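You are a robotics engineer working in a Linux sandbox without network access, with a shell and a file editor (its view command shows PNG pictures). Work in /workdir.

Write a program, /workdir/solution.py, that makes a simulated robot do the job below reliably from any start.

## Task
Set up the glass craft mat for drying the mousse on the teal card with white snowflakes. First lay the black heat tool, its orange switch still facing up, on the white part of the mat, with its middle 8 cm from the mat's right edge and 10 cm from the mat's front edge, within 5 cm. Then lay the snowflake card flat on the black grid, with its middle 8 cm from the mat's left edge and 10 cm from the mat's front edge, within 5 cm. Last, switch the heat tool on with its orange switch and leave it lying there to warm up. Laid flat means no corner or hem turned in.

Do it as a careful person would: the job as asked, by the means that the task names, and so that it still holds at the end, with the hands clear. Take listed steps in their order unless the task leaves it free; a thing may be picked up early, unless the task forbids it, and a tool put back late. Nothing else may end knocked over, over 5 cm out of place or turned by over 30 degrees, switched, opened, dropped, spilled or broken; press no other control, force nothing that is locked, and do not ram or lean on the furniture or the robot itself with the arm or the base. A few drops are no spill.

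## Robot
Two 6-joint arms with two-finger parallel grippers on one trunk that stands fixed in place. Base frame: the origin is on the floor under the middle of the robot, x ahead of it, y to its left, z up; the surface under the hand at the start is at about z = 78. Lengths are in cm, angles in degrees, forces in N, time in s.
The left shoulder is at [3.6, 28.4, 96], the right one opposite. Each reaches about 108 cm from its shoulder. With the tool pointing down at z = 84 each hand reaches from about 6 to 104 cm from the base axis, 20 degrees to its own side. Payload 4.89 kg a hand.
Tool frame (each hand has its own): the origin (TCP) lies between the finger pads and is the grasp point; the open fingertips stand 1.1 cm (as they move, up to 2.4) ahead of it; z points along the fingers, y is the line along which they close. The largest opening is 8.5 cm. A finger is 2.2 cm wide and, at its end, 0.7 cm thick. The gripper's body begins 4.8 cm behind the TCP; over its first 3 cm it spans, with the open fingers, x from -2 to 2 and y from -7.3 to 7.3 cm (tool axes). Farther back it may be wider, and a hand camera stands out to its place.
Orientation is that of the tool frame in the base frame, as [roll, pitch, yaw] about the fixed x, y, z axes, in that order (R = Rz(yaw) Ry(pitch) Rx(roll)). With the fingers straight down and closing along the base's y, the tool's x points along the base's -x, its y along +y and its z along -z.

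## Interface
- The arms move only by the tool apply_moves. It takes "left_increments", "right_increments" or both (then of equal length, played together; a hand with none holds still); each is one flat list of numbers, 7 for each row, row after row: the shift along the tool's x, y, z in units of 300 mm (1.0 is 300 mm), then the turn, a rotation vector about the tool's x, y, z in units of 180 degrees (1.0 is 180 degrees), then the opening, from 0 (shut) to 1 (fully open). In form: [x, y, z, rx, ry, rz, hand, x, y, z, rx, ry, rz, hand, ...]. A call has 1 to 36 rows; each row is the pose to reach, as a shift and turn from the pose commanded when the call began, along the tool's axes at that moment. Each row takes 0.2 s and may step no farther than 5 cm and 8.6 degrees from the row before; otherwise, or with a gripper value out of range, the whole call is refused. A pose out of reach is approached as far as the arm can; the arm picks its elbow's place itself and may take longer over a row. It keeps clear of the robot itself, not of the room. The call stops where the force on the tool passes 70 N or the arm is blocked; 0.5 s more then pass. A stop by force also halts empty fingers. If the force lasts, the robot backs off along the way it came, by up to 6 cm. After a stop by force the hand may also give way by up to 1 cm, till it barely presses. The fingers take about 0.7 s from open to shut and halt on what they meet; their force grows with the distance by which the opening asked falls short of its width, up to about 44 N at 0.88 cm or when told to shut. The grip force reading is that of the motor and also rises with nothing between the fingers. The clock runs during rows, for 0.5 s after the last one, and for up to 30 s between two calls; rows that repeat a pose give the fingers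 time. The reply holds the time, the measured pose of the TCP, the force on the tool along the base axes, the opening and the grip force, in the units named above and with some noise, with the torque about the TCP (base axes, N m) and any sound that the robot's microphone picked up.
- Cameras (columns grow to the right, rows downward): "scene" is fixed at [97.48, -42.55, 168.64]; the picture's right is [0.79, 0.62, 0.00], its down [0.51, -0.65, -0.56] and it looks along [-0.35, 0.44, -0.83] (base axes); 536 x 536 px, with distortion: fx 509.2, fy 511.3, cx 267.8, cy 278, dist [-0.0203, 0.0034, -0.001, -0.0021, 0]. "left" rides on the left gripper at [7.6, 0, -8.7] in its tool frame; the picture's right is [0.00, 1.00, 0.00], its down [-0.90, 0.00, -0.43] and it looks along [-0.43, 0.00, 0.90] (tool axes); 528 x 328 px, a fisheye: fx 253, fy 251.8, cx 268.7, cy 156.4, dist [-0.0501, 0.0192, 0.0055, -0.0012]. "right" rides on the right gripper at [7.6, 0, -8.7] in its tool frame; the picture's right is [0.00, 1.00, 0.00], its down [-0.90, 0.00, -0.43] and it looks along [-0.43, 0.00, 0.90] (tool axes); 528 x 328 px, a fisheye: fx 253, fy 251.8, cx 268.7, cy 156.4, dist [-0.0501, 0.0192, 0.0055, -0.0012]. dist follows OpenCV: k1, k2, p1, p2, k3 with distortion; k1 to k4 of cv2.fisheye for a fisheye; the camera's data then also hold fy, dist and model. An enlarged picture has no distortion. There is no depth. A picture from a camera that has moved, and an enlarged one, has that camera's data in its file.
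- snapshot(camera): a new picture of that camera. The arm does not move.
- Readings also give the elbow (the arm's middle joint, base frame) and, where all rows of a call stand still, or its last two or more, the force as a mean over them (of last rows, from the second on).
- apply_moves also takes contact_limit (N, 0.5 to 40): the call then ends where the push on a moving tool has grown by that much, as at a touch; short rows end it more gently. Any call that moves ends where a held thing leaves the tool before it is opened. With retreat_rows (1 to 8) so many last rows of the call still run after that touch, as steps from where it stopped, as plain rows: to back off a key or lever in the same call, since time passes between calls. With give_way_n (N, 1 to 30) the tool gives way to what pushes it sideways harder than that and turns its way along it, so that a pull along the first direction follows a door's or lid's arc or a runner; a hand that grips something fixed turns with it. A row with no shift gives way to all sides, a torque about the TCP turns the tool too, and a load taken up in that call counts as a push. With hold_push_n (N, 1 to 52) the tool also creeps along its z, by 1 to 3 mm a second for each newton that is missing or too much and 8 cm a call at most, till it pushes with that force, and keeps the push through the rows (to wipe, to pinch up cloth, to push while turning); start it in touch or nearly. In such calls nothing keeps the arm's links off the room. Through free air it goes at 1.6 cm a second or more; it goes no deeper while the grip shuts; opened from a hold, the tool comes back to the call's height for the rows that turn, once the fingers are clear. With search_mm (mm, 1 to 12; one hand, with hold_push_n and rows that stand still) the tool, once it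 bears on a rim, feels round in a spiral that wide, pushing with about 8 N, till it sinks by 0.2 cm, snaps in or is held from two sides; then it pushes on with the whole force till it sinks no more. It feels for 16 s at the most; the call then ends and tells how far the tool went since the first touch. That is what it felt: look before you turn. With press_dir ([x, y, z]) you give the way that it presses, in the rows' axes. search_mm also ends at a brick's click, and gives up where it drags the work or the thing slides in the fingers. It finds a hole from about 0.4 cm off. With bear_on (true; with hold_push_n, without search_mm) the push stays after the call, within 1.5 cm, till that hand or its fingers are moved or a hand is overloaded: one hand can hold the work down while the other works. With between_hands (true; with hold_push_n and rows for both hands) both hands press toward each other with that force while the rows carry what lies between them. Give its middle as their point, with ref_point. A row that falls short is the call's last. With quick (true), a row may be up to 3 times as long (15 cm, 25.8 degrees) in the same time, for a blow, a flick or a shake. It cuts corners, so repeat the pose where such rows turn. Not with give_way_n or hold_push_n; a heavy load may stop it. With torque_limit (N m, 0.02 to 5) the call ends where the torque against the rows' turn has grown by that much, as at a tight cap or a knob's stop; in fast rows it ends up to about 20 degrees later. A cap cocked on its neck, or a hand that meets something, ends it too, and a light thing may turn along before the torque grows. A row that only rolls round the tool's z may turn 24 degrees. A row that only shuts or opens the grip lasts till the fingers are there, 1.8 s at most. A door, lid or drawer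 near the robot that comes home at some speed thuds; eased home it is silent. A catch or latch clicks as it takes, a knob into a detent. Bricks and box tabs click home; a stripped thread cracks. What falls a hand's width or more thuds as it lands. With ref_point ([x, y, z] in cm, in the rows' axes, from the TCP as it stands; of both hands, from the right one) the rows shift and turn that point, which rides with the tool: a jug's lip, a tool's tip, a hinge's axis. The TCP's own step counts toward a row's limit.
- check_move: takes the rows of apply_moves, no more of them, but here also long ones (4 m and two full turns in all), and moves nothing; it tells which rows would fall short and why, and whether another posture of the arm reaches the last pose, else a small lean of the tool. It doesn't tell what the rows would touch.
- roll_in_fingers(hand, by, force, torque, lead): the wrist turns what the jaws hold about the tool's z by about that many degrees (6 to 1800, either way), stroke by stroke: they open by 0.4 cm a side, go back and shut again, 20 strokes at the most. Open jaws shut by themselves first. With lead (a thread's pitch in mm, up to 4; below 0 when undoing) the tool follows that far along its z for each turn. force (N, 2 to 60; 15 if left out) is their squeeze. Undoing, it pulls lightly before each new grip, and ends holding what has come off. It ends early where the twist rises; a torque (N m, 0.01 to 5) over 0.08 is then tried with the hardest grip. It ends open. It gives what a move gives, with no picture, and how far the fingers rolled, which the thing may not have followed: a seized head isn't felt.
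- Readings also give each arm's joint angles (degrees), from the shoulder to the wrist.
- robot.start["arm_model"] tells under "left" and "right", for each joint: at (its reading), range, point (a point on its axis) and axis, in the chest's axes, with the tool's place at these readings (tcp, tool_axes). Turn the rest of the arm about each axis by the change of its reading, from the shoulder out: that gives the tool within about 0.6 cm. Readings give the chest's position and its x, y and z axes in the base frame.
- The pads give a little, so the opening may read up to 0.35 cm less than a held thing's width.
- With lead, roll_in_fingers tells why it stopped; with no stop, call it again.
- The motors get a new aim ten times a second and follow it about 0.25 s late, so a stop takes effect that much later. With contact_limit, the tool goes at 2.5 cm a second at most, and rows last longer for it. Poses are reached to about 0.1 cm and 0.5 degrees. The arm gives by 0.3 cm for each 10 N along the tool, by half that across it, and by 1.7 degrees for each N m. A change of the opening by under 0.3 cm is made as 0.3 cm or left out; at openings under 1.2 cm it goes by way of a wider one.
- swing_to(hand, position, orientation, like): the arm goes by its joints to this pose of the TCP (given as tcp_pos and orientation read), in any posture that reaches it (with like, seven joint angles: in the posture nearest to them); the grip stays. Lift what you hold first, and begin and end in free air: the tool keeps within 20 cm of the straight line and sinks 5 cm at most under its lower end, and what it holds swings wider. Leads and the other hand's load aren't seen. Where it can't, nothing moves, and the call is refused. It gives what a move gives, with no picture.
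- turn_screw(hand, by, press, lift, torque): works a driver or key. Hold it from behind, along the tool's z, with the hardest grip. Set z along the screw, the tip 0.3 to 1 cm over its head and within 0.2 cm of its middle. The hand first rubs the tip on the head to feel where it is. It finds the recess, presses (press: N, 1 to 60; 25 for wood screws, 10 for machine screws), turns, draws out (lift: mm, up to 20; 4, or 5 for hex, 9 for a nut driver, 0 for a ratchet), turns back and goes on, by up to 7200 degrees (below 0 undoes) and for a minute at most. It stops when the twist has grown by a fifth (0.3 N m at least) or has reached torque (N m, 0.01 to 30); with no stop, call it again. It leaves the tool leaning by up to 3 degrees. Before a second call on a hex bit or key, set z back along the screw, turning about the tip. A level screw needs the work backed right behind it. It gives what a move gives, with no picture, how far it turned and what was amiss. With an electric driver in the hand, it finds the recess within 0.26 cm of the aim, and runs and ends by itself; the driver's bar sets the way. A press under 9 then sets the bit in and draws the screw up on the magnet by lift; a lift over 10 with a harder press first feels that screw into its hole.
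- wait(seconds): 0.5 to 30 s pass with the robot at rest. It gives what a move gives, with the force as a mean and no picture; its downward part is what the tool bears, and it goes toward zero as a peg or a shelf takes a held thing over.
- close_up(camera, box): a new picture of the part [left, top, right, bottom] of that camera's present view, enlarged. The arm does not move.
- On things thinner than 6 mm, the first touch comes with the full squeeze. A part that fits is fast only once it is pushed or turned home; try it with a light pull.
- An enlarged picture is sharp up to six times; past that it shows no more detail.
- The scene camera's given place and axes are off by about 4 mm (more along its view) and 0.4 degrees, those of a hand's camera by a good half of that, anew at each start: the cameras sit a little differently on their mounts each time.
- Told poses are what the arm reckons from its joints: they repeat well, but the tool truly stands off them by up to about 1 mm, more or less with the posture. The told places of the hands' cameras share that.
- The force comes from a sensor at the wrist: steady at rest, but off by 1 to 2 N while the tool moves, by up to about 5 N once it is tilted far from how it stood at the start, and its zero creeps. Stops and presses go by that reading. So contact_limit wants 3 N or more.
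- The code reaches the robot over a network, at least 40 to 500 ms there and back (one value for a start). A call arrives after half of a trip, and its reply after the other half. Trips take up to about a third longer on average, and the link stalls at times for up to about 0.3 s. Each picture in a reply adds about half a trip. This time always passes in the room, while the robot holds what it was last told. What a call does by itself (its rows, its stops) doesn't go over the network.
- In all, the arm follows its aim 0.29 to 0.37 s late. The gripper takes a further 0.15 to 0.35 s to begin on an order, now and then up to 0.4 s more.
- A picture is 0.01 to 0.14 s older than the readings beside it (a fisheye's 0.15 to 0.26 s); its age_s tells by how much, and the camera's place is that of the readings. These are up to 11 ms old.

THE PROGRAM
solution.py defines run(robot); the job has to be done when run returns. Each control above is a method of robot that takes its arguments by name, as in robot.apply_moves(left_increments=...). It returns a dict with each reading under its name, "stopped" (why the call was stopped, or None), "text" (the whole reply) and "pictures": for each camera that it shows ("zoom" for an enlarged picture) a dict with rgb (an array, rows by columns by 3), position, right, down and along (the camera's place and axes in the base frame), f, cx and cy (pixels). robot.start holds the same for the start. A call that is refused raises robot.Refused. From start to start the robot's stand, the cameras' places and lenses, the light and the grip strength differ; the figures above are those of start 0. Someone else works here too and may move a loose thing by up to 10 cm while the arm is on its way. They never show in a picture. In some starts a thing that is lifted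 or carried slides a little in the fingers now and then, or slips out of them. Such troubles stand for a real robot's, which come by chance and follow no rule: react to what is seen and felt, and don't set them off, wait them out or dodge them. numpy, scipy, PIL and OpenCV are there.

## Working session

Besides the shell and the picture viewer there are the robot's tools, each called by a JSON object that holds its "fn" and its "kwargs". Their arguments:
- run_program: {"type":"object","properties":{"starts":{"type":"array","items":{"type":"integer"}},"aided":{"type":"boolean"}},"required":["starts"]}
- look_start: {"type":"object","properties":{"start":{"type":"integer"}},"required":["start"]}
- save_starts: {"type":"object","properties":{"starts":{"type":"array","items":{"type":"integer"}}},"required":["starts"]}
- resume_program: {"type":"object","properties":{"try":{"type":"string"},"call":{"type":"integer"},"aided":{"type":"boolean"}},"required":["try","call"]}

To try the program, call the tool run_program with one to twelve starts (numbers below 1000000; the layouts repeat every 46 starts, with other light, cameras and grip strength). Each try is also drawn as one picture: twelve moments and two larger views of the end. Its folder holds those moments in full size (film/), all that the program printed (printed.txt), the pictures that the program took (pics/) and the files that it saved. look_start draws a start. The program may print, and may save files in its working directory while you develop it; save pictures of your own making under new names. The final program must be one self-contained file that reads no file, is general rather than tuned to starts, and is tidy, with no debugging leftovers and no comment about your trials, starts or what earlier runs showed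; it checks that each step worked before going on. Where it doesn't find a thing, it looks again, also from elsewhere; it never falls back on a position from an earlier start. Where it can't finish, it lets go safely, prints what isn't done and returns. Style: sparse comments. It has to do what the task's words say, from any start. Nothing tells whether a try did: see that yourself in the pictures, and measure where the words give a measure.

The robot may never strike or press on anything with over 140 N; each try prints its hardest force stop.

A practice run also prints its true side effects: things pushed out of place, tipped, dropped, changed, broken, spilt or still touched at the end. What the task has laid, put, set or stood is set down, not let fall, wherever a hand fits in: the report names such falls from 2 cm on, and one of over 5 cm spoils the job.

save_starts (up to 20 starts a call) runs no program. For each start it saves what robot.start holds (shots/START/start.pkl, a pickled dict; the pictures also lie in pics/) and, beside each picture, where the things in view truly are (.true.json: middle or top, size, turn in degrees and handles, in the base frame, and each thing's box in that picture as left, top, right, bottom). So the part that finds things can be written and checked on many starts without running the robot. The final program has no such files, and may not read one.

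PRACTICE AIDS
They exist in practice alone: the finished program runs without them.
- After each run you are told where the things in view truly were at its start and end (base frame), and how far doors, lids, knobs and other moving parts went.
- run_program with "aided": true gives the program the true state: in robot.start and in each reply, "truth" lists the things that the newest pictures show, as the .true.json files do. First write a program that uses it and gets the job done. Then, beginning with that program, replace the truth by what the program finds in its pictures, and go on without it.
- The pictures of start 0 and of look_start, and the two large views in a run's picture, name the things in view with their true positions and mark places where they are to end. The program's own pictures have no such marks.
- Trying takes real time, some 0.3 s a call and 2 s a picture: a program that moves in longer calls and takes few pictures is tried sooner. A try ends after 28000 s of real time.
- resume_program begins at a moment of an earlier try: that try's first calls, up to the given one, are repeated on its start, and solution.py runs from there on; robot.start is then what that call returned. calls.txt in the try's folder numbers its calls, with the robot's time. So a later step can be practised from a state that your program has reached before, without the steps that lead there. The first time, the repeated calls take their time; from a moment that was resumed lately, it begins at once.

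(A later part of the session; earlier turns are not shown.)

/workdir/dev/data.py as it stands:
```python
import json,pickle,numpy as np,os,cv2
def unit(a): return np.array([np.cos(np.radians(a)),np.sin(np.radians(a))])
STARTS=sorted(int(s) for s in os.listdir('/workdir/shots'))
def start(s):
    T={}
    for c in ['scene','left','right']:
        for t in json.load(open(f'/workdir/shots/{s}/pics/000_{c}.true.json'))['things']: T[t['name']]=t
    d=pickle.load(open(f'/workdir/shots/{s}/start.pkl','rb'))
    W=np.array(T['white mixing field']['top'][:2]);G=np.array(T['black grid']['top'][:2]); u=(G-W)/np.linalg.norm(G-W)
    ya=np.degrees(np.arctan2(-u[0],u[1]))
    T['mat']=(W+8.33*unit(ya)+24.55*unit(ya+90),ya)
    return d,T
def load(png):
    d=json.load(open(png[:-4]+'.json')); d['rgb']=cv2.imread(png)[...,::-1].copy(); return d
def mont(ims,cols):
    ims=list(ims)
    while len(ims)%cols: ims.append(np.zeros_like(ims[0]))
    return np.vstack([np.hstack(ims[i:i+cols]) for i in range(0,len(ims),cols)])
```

{"fn": "resume_program", "kwargs": {"try": "035_start207", "call": 57}}

```text
start 207: the program ran to its end; ended at 91 s after 0 calls; force stops 0; side effects: harm booked: mousse smeared (snow card, law craft: 0.0 to 0.0152); snow card is still touched; picture: runs/037_start207/film.png
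truly, at the start (base frame, cm): heat tool middle [74.7, -11.9, 81.3], turned 46.0 degrees; white mixing field top [75.8, -29.6, 78.7], turned -89.0 degrees; teal snowflake card middle [81.6, 0.6, 78.7], its own corners [[72.9, 2.1, 78.7], [82.3, -8.3, 78.8], [90.3, -1.0, 78.7], [80.9, 9.4, 78.7]], 100% lying open; black grid top [75.3, 17.4, 78.7], turned -89.0 degrees; heat tool switch middle [72.3, -14.4, 84.1], turned to -0.0 degrees (shut 0.0, open 14.0); craft spatula middle [51.3, -14.3, 78.6], turned 1.0 degrees; plain teal card middle [69.6, 34.4, 78.0], its own corners [[63.7, 40.9, 78.0], [64.8, 27.0, 78.0], [75.6, 27.8, 78.0], [74.5, 41.8, 78.0]], 100% lying open
truly, at the end (base frame, cm): heat tool middle [76.1, -27.3, 81.3], turned -9.0 degrees; white mixing field top [75.8, -29.6, 78.7], turned -89.0 degrees; teal snowflake card middle [81.7, 0.6, 78.7], its own corners [[73.0, 2.1, 78.7], [82.5, -8.2, 78.8], [90.4, -0.8, 78.7], [80.9, 9.4, 78.7]], 100% lying open; black grid top [75.3, 17.4, 78.7], turned -89.0 degrees; heat tool switch middle [72.6, -26.7, 84.1], turned to 0.0 degrees (shut 0.0, open 14.0); glass craft mat middle [83.9, -4.9, 78.3], turned -89.0 degrees; left tape strip middle [74.8, -3.7, 78.9], turned -89.0 degrees; snowflake stencil middle [78.3, -9.7, 78.7], turned -83.0 degrees; far tape strip middle [86.9, -7.4, 78.9], turned -89.0 degrees; right tape strip middle [78.9, -17.2, 78.9], turned -89.0 degrees; pearl mousse jar middle [88.8, -21.4, 80.2], turned -14.0 degrees; art brush middle [106.4, 8.2, 78.5], turned -86.0 degrees; wire stand middle [76.5, -32.0, 81.3], turned to 0.0 degrees (shut 0.0, open 65.0); sponge middle [106.6, -9.8, 79.6]; white card middle [83.1, 35.0, 78.0], its own corners [[78.3, 42.4, 78.0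], [77.2, 28.4, 78.0], [88.0, 27.6, 78.0], [89.1, 41.6, 78.0]], 100% lying open; plain teal card middle [69.6, 34.4, 78.0], its own corners [[63.7, 40.9, 78.0], [64.8, 27.0, 78.0], [75.6, 27.8, 78.0], [74.5, 41.8, 78.0]], 100% lying open
truly, parts that move: heat tool switch turns from 0 (shut) to 14 (open) degrees: -0 at the start, -0 to -0 on the way, 0 at the end; wire stand turns from 0 (shut) to 65 (open) degrees: 0 at the start, 0 to 0 on the way, 0 at the end
[80.85, 2.77, 80.9] [0.8, -0.1, 0.7] time_s: 91.3
left_tcp_pos: [80.85, 2.77, 80.9]
left_orientation: [179.7, 12.0, 126.8]
left_wrist_force: [0.8, -0.1, 0.7]
left_ft_torque: [-0.01, 0.12, 0.0]
left_width: 5.04
left_gripper_force: 0.1
left_joint angles: [16.5, 53.7, 0.0, 64.0, 127.6, 83.1, -36.1]
left_elbow: [38.7, 31.61, 121.09]
right_tcp_pos: [70.1, -27.3, 108.71]
right_orientation: [179.7, 9.8, -179.3]
right_wrist_force: [0.8, -0.1, 0.1]
right_ft_torque: [0.03, 0.13, -0.02]
right_width: 6.76
right_gripper_force: 0.0
right_joint angles: [1.1, 15.9, 0.0, 82.9, 108.7, 89.8, 0.4]
right_elbow: [17.61, -41.09, 136.9]
left joints allow a turn about the tool's z of: [140.0, -210.0]
chest position: [0.01, 0.01, 96.0]
chest axes: [[1.0, 0.0, 0.0], [0.0, 1.0, 0.0], [0.0, 0.0, 1.0]]
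stopped in row 27 (left hand): the force on the tool changed by as much as was asked; the commanded pose now lies on the row's line, as far along as the
```

```bash
cd /workdir && sed -n 1,70p runs/035_start207/log.txt | cut -c1-200
```

```text
   # find_mat [83.5, -5.0, 78.7, 0.0, 0.0, 1.0] 0.79 
1 L 7 [69.37, 16.78, 108.65] [180.0, 10.0, -179.1] F [0.8, -0.5, -0.7] w 8.51 0.0    t 2.6
2 R 8 [70.18, -27.24, 108.64] [-179.9, 10.0, -179.0] F [1.0, -0.6, 0.4] w 8.51 0.2    t 5.0
3 snap left
4 snap right
   # find_mat [83.5, -5.0, 78.7, 0.0, 0.0, 1.0] 0.76 
   # find_jars [[95.45, -30.03, 81.3], [88.85, -21.43, 81.3]] [[[95.4, -30.0], 0.87], [[88.8, -21.4], 0.61], [[69.6, -17.4], 0.41], [[71.0, -8.2], 0.36], [[75.8, -36.8], 0.34]] 
5 R 3 [70.16, -27.23, 108.65] [-179.9, 10.0, -178.9] F [0.9, -0.4, 0.4] w 6.84 0.0    t 8.0
6 snap right
   # find_tool [74.34, -12.03, 81.3, 0.09, 0.0, 45.94] [0.13, 0.09, [0.13, 0.06, 0.04]] 
7 R 8 [72.24, -14.16, 90.69] [-180.0, 0.2, -134.0] F [-0.3, 0.1, 0.1] w 6.84 0.0    t 11.0
8 snap right
   # find_tool [74.58, -12.05, 81.3, 0.13, 0.0, 46.13] [0.16, 0.12, [0.16, 0.04, 0.0]] 
9 R 4 [72.54, -14.21, 87.74] [-180.0, 0.2, -134.0] F [-0.2, 0.0, 0.3] w 6.84 0.0    t 13.3
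10 R 16 [72.5, -14.22, 81.21] [179.8, -0.5, -134.0] F [-0.1, 0.1, 0.3] w 6.84 0.1 {'contact_limit': 6.0}   t 17.4
11 snap right
   # ring_offset 0.08 None 
12 R 3 [72.5, -14.22, 81.22] [179.8, -0.5, -134.0] F [-0.2, -0.2, 0.9] w 5.17 37.6    t 19.7
13 snap right
   # ring_offset 0.1 None 
14 R 5 [72.38, -14.25, 83.99] [-179.8, -0.5, -134.0] F [0.3, -0.4, -3.6] w 5.04 43.2    t 22.5
15 snap right
   # ring_offset -1.52 None 
16 R 12 [72.42, -14.26, 83.87] [179.9, -0.2, -134.0] F [0.2, -0.3, -2.0] w 5.04 43.3 {'contact_limit': 7.0} STOP stopped in row 4 (right hand): the force on the tool changed by as much as was a  t 24.
17 R 11 [72.42, -14.26, 83.87] [179.9, -0.2, -134.0] F [0.1, -0.3, -1.8] w 5.04 43.1 {'contact_limit': 7.0} STOP stopped in row 3 (right hand): the force on the tool changed by as much as was a  t 25.
18 R 3 [72.42, -14.27, 83.87] [179.9, -0.2, -134.0] F [0.2, -0.5, 0.4] w 6.88 0.2    t 27.3
19 R 6 [72.45, -14.2, 87.86] [179.9, -0.2, -134.0] F [0.0, 0.2, -0.3] w 6.88 0.1    t 29.3
20 R 4 [72.45, -14.18, 90.71] [179.9, -0.2, -134.0] F [0.1, 0.4, 0.2] w 6.88 0.1    t 31.0
21 snap right
   # find_tool [74.43, -12.15, 81.3, 0.29, 0.0, 46.33] [0.16, 0.12, [0.16, 0.04, 0.0]] 
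22 R 4 [72.41, -14.41, 87.67] [179.9, -0.2, -133.5] F [0.1, 0.2, 0.2] w 6.88 0.0    t 33.3
23 R 15 [72.37, -14.35, 81.26] [-179.7, 0.0, -133.5] F [0.3, -0.3, -0.2] w 6.88 0.0 {'contact_limit': 6.0}   t 37.2
24 snap right
   # ring_offset 0.1 None 
25 R 3 [72.36, -14.35, 81.27] [-179.7, 0.0, -133.5] F [0.6, -0.1, 0.2] w 5.17 40.0    t 39.5
26 snap right
   # ring_offset 0.12 None 
27 R 5 [72.3, -14.3, 84.02] [-179.7, -0.1, -133.5] F [0.0, 0.1, -3.6] w 5.17 39.9    t 41.6
28 snap right
   # ring_offset 0.14 None 
29 R 7 [71.46, -16.51, 84.01] [-179.8, 0.0, -143.0] F [0.0, 0.2, -3.0] w 5.17 39.5 {'contact_limit': 3.0}   t 44.2
30 snap right
   # ring_offset 0.16 None 
31 R 7 [70.56, -18.6, 84.13] [-179.8, 0.0, -151.8] F [0.3, 0.1, -2.3] w 5.17 40.1 {'contact_limit': 3.0}   t 46.7
32 snap right
   # ring_offset 0.1 None 
33 R 7 [69.86, -20.66, 84.05] [-179.6, -0.1, -161.3] F [-0.4, 0.4, -2.8] w 5.17 40.3 {'contact_limit': 3.0}   t 49.2
34 snap right
   # ring_offset 0.1 None 
35 R 7 [69.12, -22.74, 84.06] [-179.8, 0.0, -170.3] F [0.5, 0.5, -2.8] w 5.17 39.8 {'contact_limit': 3.0}   t 51.8
36 snap right
   # ring_offset 0.08 None 
37 R 7 [68.4, -24.74, 84.07] [-179.6, 0.2, -179.4] F [-0.3, -0.2, -3.0] w 5.17 40.1 {'contact_limit': 3.0}   t 54.5
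38 snap right
   # ring_offset 0.12 None 
39 R 7 [67.95, -26.71, 84.05] [-179.7, -0.3, 171.1] F [0.2, 0.1, -2.6] w 5.17 39.4 {'contact_limit': 3.0}   t 57.0
40 snap right
   # ring_offset 0.08 None 
41 R 5 [70.35, -26.73, 84.08] [-179.7, 0.0, 171.1] F [-0.5, 0.0, -2.7] w 5.17 39.9 {'contact_limit': 3.0}   t 59.5
42 snap right
   # ring_offset 0.1 None 
43 R 5 [72.87, -26.71, 84.07] [-179.7, 0.0, 171.1] F [0.1, -0.2, -3.0] w 5.17 39.9 {'contact_limit': 3.0}   t 62.1
44 R 12 [72.84, -26.73, 81.27] [-179.7, 0.0, 171.1] F [0.2, 0.2, -2.4] w 5.17 39.6 {'contact_limit': 7.0}   t 65.3
45 R 3 [72.88, -26.73, 81.27] [-179.7, 0.2, 171.1] F [0.5, 0.2, -0.1] w 6.76 0.0    t 67.2
46 R 7 [72.88, -26.69, 85.32] [-179.7, 0.2, 171.1] F [0.5, 0.0, -0.4] w 6.76 0.1    t 69.5
47 R 5 [72.88, -26.73, 90.65] [-179.7, 0.2, 171.1] F [-0.4, -0.6, 0.0] w 6.76 0.0    t 71.3
48 snap right
   # find_tool [75.82, -27.41, 81.3, -1.13, 0.0, -9.69] [0.14, 0.12, [0.14, 0.0, 0.0]] 
49 R 7 [70.11, -27.29, 108.72] [179.7, 9.9, -179.3] F [0.7, 0.1, 0.4] w 6.76 0.0    t 74.2
50 L 3 [69.36, 16.79, 108.66] [180.0, 10.1, -179.1] F [0.1, -0.2, -0.3] w 6.84 0.0    t 76.0
```

{"fn": "resume_program", "kwargs": {"try": "035_start207", "call": 56}}

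```text
start 207: the program ran to its end; ended at 85 s after 0 calls; force stops 0; side effects: harm booked: mousse smeared (snow card, law craft: 0.0 to 0.0152); picture: runs/038_start207/film.png
truly, at the start (base frame, cm): heat tool middle [74.7, -11.9, 81.3], turned 46.0 degrees; white mixing field top [75.8, -29.6, 78.7], turned -89.0 degrees; teal snowflake card middle [81.6, 0.6, 78.7], its own corners [[72.9, 2.1, 78.7], [82.3, -8.3, 78.8], [90.3, -1.0, 78.7], [80.9, 9.4, 78.7]], 100% lying open; black grid top [75.3, 17.4, 78.7], turned -89.0 degrees; heat tool switch middle [72.3, -14.4, 84.1], turned to -0.0 degrees (shut 0.0, open 14.0); craft spatula middle [51.3, -14.3, 78.6], turned 1.0 degrees; plain teal card middle [69.6, 34.4, 78.0], its own corners [[63.7, 40.9, 78.0], [64.8, 27.0, 78.0], [75.6, 27.8, 78.0], [74.5, 41.8, 78.0]], 100% lying open
truly, at the end (base frame, cm): heat tool middle [76.1, -27.3, 81.3], turned -9.0 degrees; white mixing field top [75.8, -29.6, 78.7], turned -89.0 degrees; teal snowflake card middle [81.7, 0.6, 78.7], its own corners [[73.0, 2.1, 78.7], [82.5, -8.2, 78.8], [90.4, -0.9, 78.7], [80.9, 9.4, 78.7]], 100% lying open; black grid top [75.3, 17.4, 78.7], turned -89.0 degrees; heat tool switch middle [72.6, -26.7, 84.1], turned to 0.0 degrees (shut 0.0, open 14.0); glass craft mat middle [83.9, -4.9, 78.3], turned -89.0 degrees; left tape strip middle [74.8, -3.7, 78.9], turned -89.0 degrees; snowflake stencil middle [78.3, -9.7, 78.7], turned -83.0 degrees; far tape strip middle [86.9, -7.4, 78.9], turned -89.0 degrees; right tape strip middle [78.9, -17.2, 78.9], turned -89.0 degrees; pearl mousse jar middle [88.8, -21.4, 80.2], turned -14.0 degrees; art brush middle [106.4, 8.2, 78.5], turned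 -86.0 degrees; wire stand middle [76.5, -32.0, 81.3], turned to 0.0 degrees (shut 0.0, open 65.0); sponge middle [106.6, -9.8, 79.6]; white card middle [83.1, 35.0, 78.0], its own corners [[78.3, 42.4, 78.0], [77.2, 28.4, 78.0], [88.0, 27.6, 78.0], [89.1, 41.6, 78.0]], 100% lying open; plain teal card middle [69.6, 34.4, 78.0], its own corners [[63.7, 40.9, 78.0], [64.8, 27.0, 78.0], [75.6, 27.8, 78.0], [74.5, 41.8, 78.0]], 100% lying open
truly, parts that move: heat tool switch turns from 0 (shut) to 14 (open) degrees: -0 at the start, -0 to -0 on the way, 0 at the end; wire stand turns from 0 (shut) to 65 (open) degrees: 0 at the start, 0 to 0 on the way, 0 at the end
[80.83, 2.79, 81.96] [0.4, 0.3, -0.7] taken
```

```bash
cd /workdir && for d in runs/02[3-6]_* runs/035_*; do [ -f $d/log.txt ] && (echo -n "$d "; grep -E " L 3[0-9] .*contact_limit" $d/log.txt | sed -E 's/\{.*\} STOP stopped in//; s/\(left.*//' | tr '\n' ' '; grep -E " L 3 .*hold_push" $d/log.txt | sed -E 's/.* L 3 \[[^,]*, [^,]*, //; s/\] \[.*F//; s/ w .*//' | tr '\n' ' '; echo); done | cut -c6-220
```

```text
023_start14 37 L 34 [83.06, -7.43, 81.2] [-179.8, 20.5, 122.3] F [0.1, 0.0, 1.6] w 5.04 0.4  row 22  81.19 [-0.1, 0.0, 4.8] 
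023_start15 37 L 35 [80.04, -0.26, 81.01] [-179.9, 12.0, 124.6] F [-0.9, -0.5, 0.8] w 5.03 0.3  row 25  80.99 [-1.0, 0.3, 3.3] 
023_start16 37 L 35 [78.02, 9.61, 81.08] [179.9, 11.9, 130.4] F [0.0, 1.4, 1.8] w 5.05 0.5  row 23  81.07 [-0.5, 1.3, 4.9] 
023_start17 37 L 35 [76.72, -3.99, 81.18] [179.9, 12.0, 121.7] F [-0.6, -0.2, 0.6] w 5.04 0.3  row 21  81.15 [-1.4, 0.1, 4.9] 
023_start18 37 L 34 [83.79, -7.8, 81.15] [-180.0, 20.8, 121.8] F [0.4, 0.5, 0.9] w 5.05 0.1  row 23  81.15 [0.4, 0.5, 3.8] 
023_start22 37 L 35 [84.1, 8.98, 81.09] [-179.7, 12.2, 131.8] F [0.8, 1.3, 1.6] w 5.05 0.3  row 23  81.05 [0.4, 0.7, 5.2] 
023_start32 65 L 35 [84.95, -8.31, 81.1] [-179.8, 23.3, 121.7] F [-0.3, 0.6, 1.4] w 5.04 0.0  row 24  81.09 [-0.7, 0.3, 3.9] 
023_start39 35 L 34 [77.33, 10.62, 80.95] [179.8, 11.8, 130.9] F [-0.6, 0.3, 1.6] w 5.04 0.1  row 25  80.94 [-1.4, 0.5, 4.4] 
024_start19 44 L 36 [78.37, 6.81, 81.08] [180.0, 12.1, 128.4] F [-0.1, -0.2, 1.0] w 5.04 0.3  row 21  81.07 [0.6, -1.0, 5.6] 
024_start20 46 L 35 [82.55, 1.24, 81.05] [180.0, 12.2, 126.3] F [-0.2, -0.2, 0.8] w 5.05 0.4  row 24  81.04 [-1.3, 0.3, 5.1] 
024_start21 46 L 34 [76.96, 0.84, 80.97] [180.0, 11.9, 124.8] F [-0.5, 0.0, 1.1] w 5.05 0.1  row 22  80.95 [-0.9, -0.1, 4.2] 
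024_start32 46 L 35 [84.7, -6.62, 81.12] [-179.9, 21.8, 123.1] F [-0.5, 0.3, 1.1] w 5.04 0.2  row 24  81.11 [-0.7, 0.6, 4.0] 
025_start23 48 L 34 [80.72, 2.37, 81.05] [180.0, 12.0, 127.2] F [0.6, 0.3, 1.1] w 5.05 0.2  row 23  81.04 [0.1, 0.2, 4.3] 
025_start24 94 L 35 [81.36, 15.84, 81.13] [-180.0, 12.1, 134.6] F [-1.1, -0.8, 1.2] w 5.05 0.6  row 22  81.11 [-1.4, -0.9, 3.9] 
025_start25 46 L 34 [76.5, 1.32, 81.03] [-179.9, 11.8, 124.5] F [0.3, 0.0, 0.5] w 5.04 0.5  row 22  81.02 [-0.5, 0.2, 5.0] 
025_start26 46 L 35 [83.96, 1.98, 81.03] [179.9, 13.6, 127.3] F [-0.8, -0.5, 1.2] w 5.04 0.0  row 24  81.02 [-1.3, -0.7, 4.0] 
025_start27 46 L 35 [80.76, -2.16, 81.2] [179.9, 12.5, 124.4] F [-0.4, 0.6, 1.7] w 5.04 0.3  row 20  81.18 [-1.2, 0.3, 4.3] 
025_start28 46 L 35 [77.04, -1.75, 81.05] [179.6, 11.8, 123.2] F [-1.0, 0.1, 1.9] w 5.05 0.4  row 22  81.03 [-1.1, 0.4, 5.2] 
025_start29 48 L 35 [84.65, 10.72, 81.02] [-180.0, 12.0, 132.9] F [0.2, -0.1, 0.6] w 5.03 0.1  row 23  81.0 [-0.2, -0.3, 3.5] 
025_start30 46 L 35 [78.72, -4.41, 81.05] [-180.0, 12.1, 122.3] F [0.0, -0.5, 1.4] w 5.04 0.1  row 23  81.04 [-0.1, -0.2, 4.1] 
025_start31 48 L 34 [77.38, 0.11, 81.05] [-179.9, 12.3, 124.7] F [-0.3, 0.2, 1.1] w 5.04 0.1  row 23  81.03 [-0.2, 0.8, 5.8] 
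025_start33 61 L 34 [77.66, 4.78, 81.14] [179.8, 11.7, 126.9] F [0.4, -0.3, 1.4] w 5.04 0.1  row 21  81.12 [0.5, 0.2, 3.8] 
025_start34 46 L 36 [77.7, -0.52, 81.13] [-180.0, 12.1, 124.3] F [0.1, -0.4, 1.3] w 5.04 0.1  row 22  81.12 [-0.1, -0.4, 4.2] 
025_start35 61 L 34 [82.92, -7.31, 81.12] [180.0, 20.0, 122.8] F [-1.0, -0.3, 0.9] w 5.04 0.1  row 23  81.11 [-1.6, -0.1, 5.5] 
026_start36 46 L 34 [81.25, -1.77, 81.04] [-179.8, 13.0, 124.7] F [0.1, 0.6, 0.8] w 5.04 0.7  row 24  81.03 [-0.4, 1.1, 5.4] 
026_start37 44 L 34 [76.61, 5.96, 81.06] [-179.8, 12.2, 127.8] F [-0.2, -0.1, 1.5] w 5.05 0.0  row 23  81.05 [-0.4, 0.2, 4.4] 
026_start38 46 L 35 [83.66, 4.89, 81.07] [179.9, 12.1, 129.1] F [0.7, -0.3, 1.2] w 5.04 0.1  row 23  81.06 [0.3, 0.1, 3.7] 
026_start40 46 L 35 [83.83, 3.67, 81.08] [179.9, 12.5, 128.5] F [-0.1, -0.9, -0.1] w 5.04 0.4  row 24  81.07 [0.2, -1.3, 3.5] 
026_start41 48 L 34 [80.5, 5.21, 81.07] [-179.9, 12.3, 128.5] F [-1.0, 0.6, 1.3] w 5.04 0.4  row 23  81.05 [-0.9, 0.3, 4.0] 
026_start42 46 L 35 [79.45, 7.86, 81.07] [-179.9, 11.9, 129.8] F [-0.1, 1.2, 0.8] w 5.06 0.2  row 23  81.05 [-0.7, 1.3, 5.6] 
026_start43 61 L 35 [78.37, 4.96, 81.02] [-179.8, 12.1, 128.4] F [-0.4, 0.4, 1.0] w 5.04 0.9  row 23  81.0 [-1.1, 0.0, 4.3] 
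026_start44 46 L 35 [78.71, -4.36, 81.17] [-179.9, 12.1, 122.1] F [0.6, 0.2, 1.2] w 5.04 0.1  row 22  81.16 [0.2, 0.2, 4.0] 
026_start45 46 L 34 [78.06, -1.82, 81.03] [179.9, 11.8, 123.7] F [0.0, -0.2, 1.3] w 5.04 0.5  row 24  81.02 [-0.2, -0.3, 3.9] 
026_start46 46 L 34 [80.64, 5.44, 81.0] [180.0, 12.0, 128.7] F [-1.3, 0.0, 0.1] w 5.04 0.0  row 22  80.98 [-1.7, 0.7, 5.2] 
026_start47 48 L 35 [75.14, 5.81, 81.08] [-180.0, 12.0, 127.3] F [-0.2, 0.0, 1.9] w 5.04 0.0  row 23  81.06 [-0.8, 0.1, 4.5] 
026_start48 46 L 35 [82.79, 6.52, 81.03] [179.9, 11.9, 129.9] F [-1.5, -0.9, 0.4] w 5.05 0.5  row 24  81.02 [-2.0, -0.2, 4.6] 
035_start200 46 L 35 [77.65, 9.57, 81.09] [179.9, 11.8, 129.7] F [-0.4, -0.3, 2.4] w 5.04 0.4  row 23  81.07 [-0.6, 0.1, 5.2] 
035_start201 46 L 36 [76.61, -3.78, 81.18] [-180.0, 12.2, 120.8] F [-0.1, 0.2, 1.0] w 5.04 0.0  row 22  81.16 [-0.5, 0.4, 3.9] 
035_start202 46 L 35 [83.54, -8.28, 81.17] [180.0, 22.0, 121.2] F [1.3, 0.0, 1.6] w 5.05 0.4  row 23  81.16 [1.3, -0.2, 4.8] 
035_start203 44 L 36 [78.35, 6.7, 81.03] [-179.8, 12.3, 128.1] F [0.3, 0.7, 0.9] w 5.04 0.1  row 22  81.02 [-0.1, 0.7, 4.2] 
035_start204 46 L 35 [82.93, 0.79, 81.08] [180.0, 13.1, 125.9] F [0.5, 0.2, 0.4] w 5.05 0.5  row 23  81.05 [0.0, 0.2, 4.6] 
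035_start205 46 L 35 [77.11, 0.65, 81.07] [-179.8, 12.1, 124.6] F [0.5, 0.3, 1.9] w 5.04 0.2  row 22  81.05 [0.0, 0.5, 5.4] 
035_start206 46 L 35 [83.92, 9.18, 81.09] [-179.8, 11.7, 132.4] F [0.1, -0.8, 2.0] w 5.04 0.2  row 23  81.07 [-0.9, -0.9, 6.4] 
035_start207 57 L 35 [80.86, 2.78, 80.92] [179.7, 12.0, 126.8] F [0.8, -0.1, 0.7] w 5.04 0.2  row 27  80.91 [0.2, 0.6, 5.2] 
```

{"fn": "resume_program", "kwargs": {"try": "035_start207", "call": 15}}

```text
start 207: the program ran to its end; ended at 23 s after 0 calls; force stops 0; side effects: harm booked: mousse smeared (snow card, law craft: 0.0 to 0.0152); heat tool is still touched; picture: runs/039_start207/film.png
truly, at the start (base frame, cm): heat tool middle [74.7, -11.9, 81.3], turned 46.0 degrees; white mixing field top [75.8, -29.6, 78.7], turned -89.0 degrees; teal snowflake card middle [81.6, 0.6, 78.7], its own corners [[72.9, 2.1, 78.7], [82.3, -8.3, 78.8], [90.3, -1.0, 78.7], [80.9, 9.4, 78.7]], 100% lying open; black grid top [75.3, 17.4, 78.7], turned -89.0 degrees; heat tool switch middle [72.3, -14.4, 84.1], turned to -0.0 degrees (shut 0.0, open 14.0); craft spatula middle [51.3, -14.3, 78.6], turned 1.0 degrees; plain teal card middle [69.6, 34.4, 78.0], its own corners [[63.7, 40.9, 78.0], [64.8, 27.0, 78.0], [75.6, 27.8, 78.0], [74.5, 41.8, 78.0]], 100% lying open
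truly, at the end (base frame, cm): heat tool middle [74.6, -12.0, 81.5], turned 46.0 degrees; white mixing field top [75.8, -29.6, 78.7], turned -89.0 degrees; teal snowflake card middle [81.7, 0.6, 78.7], its own corners [[73.0, 2.1, 78.7], [82.5, -8.2, 78.8], [90.4, -0.9, 78.7], [80.9, 9.4, 78.7]], 100% lying open; black grid top [75.3, 17.4, 78.7], turned -89.0 degrees; heat tool switch middle [72.2, -14.5, 84.3], turned to 0.0 degrees (shut 0.0, open 14.0); wire stand middle [78.7, -14.3, 81.4], turned to 0.0 degrees (shut 0.0, open 65.0); right tape strip middle [78.9, -17.2, 78.9], turned -89.0 degrees; snowflake stencil middle [78.3, -9.7, 78.7], turned -83.0 degrees; left tape strip middle [74.8, -3.7, 78.9], turned -89.0 degrees; glass craft mat middle [83.9, -4.9, 78.3], turned -89.0 degrees; far tape strip middle [86.9, -7.4, 78.9], turned -89.0 degrees; pearl mousse jar middle [88.8, -21.4, 80.2], turned -14.0 degrees; craft spatula middle [51.3, -14.3, 78.6], turned 1.0 degrees; pearl jar lid middle [96.8, -30.1, 79.4], turned -89.0 degrees; heat tool cord middle [76.4, -45.0, 78.8]; sponge middle [106.6, -9.8, 79.6]
truly, parts that move: heat tool switch turns from 0 (shut) to 14 (open) degrees: -0 at the start, -0 to -0 on the way, 0 at the end; wire stand turns from 0 (shut) to 65 (open) degrees: 0 at the start, 0 to 0 on the way, 0 at the end
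[69.36, 16.8, 108.66] [0.1, 0.3, -0.4] taken
```

```bash
cd /workdir && ls runs/035_start207/pics/*.png | head -16 | tr '\n' ' '; python - <<'EOF'
import sys,glob; sys.path.insert(0,'dev')
from data import *
ps=[p for p in sorted(glob.glob('runs/035_start207/pics/*_right.png'))][2:8]
print(ps)
cv2.imwrite('/tmp/m.png',mont([cv2.imread(p) for p in ps],3))
EOF
```

```text
runs/035_start207/pics/000_left.png runs/035_start207/pics/000_right.png runs/035_start207/pics/000_scene.png runs/035_start207/pics/004_left.png runs/035_start207/pics/005_right.png runs/035_start207/pics/007_right.png runs/035_start207/pics/010_right.png runs/035_start207/pics/014_right.png runs/035_start207/pics/016_right.png runs/035_start207/pics/019_right.png runs/035_start207/pics/026_right.png runs/035_start207/pics/030_right.png runs/035_start207/pics/032_right.png runs/035_start207/pics/034_right.png runs/035_start207/pics/037_right.png runs/035_start207/pics/039_right.png ['runs/035_start207/pics/007_right.png', 'runs/035_start207/pics/010_right.png', 'runs/035_start207/pics/014_right.png', 'runs/035_start207/pics/016_right.png', 'runs/035_start207/pics/019_right.png', 'runs/035_start207/pics/026_right.png']
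```

View /tmp/m.png

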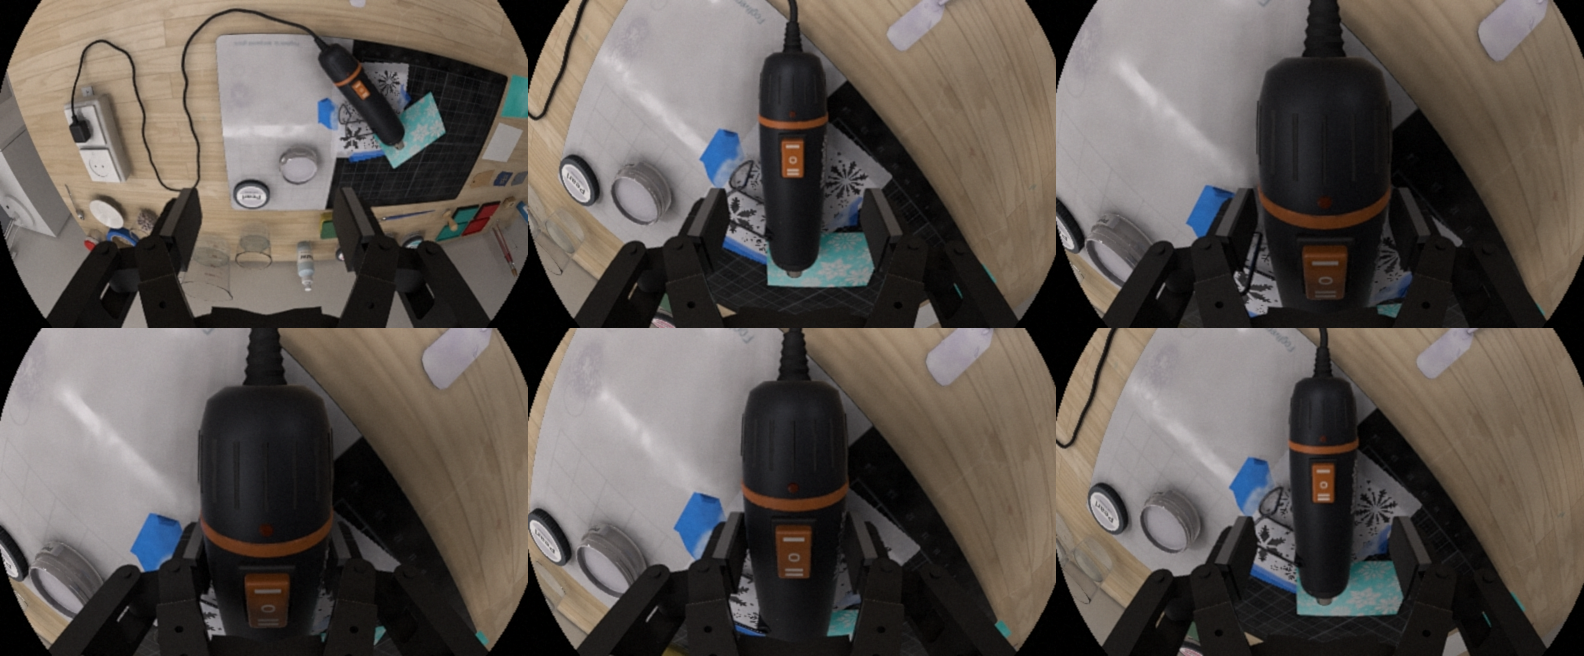

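{"fn": "resume_program", "kwargs": {"try": "035_start207", "call": 13}}

```text
start 207: the program ran to its end; ended at 20 s after 0 calls; force stops 0; side effects: heat tool is still touched; picture: runs/040_start207/film.png
truly, at the start (base frame, cm): heat tool middle [74.7, -11.9, 81.3], turned 46.0 degrees; white mixing field top [75.8, -29.6, 78.7], turned -89.0 degrees; teal snowflake card middle [81.6, 0.6, 78.7], its own corners [[72.9, 2.1, 78.7], [82.3, -8.3, 78.8], [90.3, -1.0, 78.7], [80.9, 9.4, 78.7]], 100% lying open; black grid top [75.3, 17.4, 78.7], turned -89.0 degrees; heat tool switch middle [72.3, -14.4, 84.1], turned to -0.0 degrees (shut 0.0, open 14.0); craft spatula middle [51.3, -14.3, 78.6], turned 1.0 degrees; plain teal card middle [69.6, 34.4, 78.0], its own corners [[63.7, 40.9, 78.0], [64.8, 27.0, 78.0], [75.6, 27.8, 78.0], [74.5, 41.8, 78.0]], 100% lying open
truly, at the end (base frame, cm): heat tool middle [74.8, -11.9, 81.3], turned 46.0 degrees; white mixing field top [75.8, -29.6, 78.7], turned -89.0 degrees; teal snowflake card middle [81.6, 0.6, 78.7], its own corners [[72.9, 2.1, 78.7], [82.3, -8.3, 78.8], [90.3, -1.0, 78.7], [80.9, 9.4, 78.7]], 100% lying open; black grid top [75.3, 17.4, 78.7], turned -89.0 degrees; heat tool switch middle [72.3, -14.4, 84.1], turned to -0.0 degrees (shut 0.0, open 14.0); wire stand middle [78.9, -14.2, 81.4], turned to -0.0 degrees (shut 0.0, open 65.0); right tape strip middle [78.9, -17.3, 78.9], turned -89.0 degrees; snowflake stencil middle [78.3, -9.7, 78.7], turned -83.0 degrees; left tape strip middle [74.8, -3.7, 78.9], turned -89.0 degrees; glass craft mat middle [83.9, -4.9, 78.3], turned -89.0 degrees; far tape strip middle [86.9, -7.5, 78.9], turned -89.0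 degrees; pearl mousse jar middle [88.8, -21.4, 80.2], turned -14.0 degrees; craft spatula middle [51.3, -14.3, 78.6], turned 1.0 degrees; pearl jar lid middle [96.8, -30.1, 79.4], turned -89.0 degrees; heat tool cord middle [76.5, -45.0, 78.8]; sponge middle [106.6, -9.8, 79.6]
truly, parts that move: heat tool switch turns from 0 (shut) to 14 (open) degrees: -0 at the start, -0 to -0 on the way, -0 at the end; wire stand turns from 0 (shut) to 65 (open) degrees: 0 at the start, 0 to 0 on the way, -0 at the end
[69.36, 16.8, 108.66] [0.6, 0.4, -0.3] taken
```

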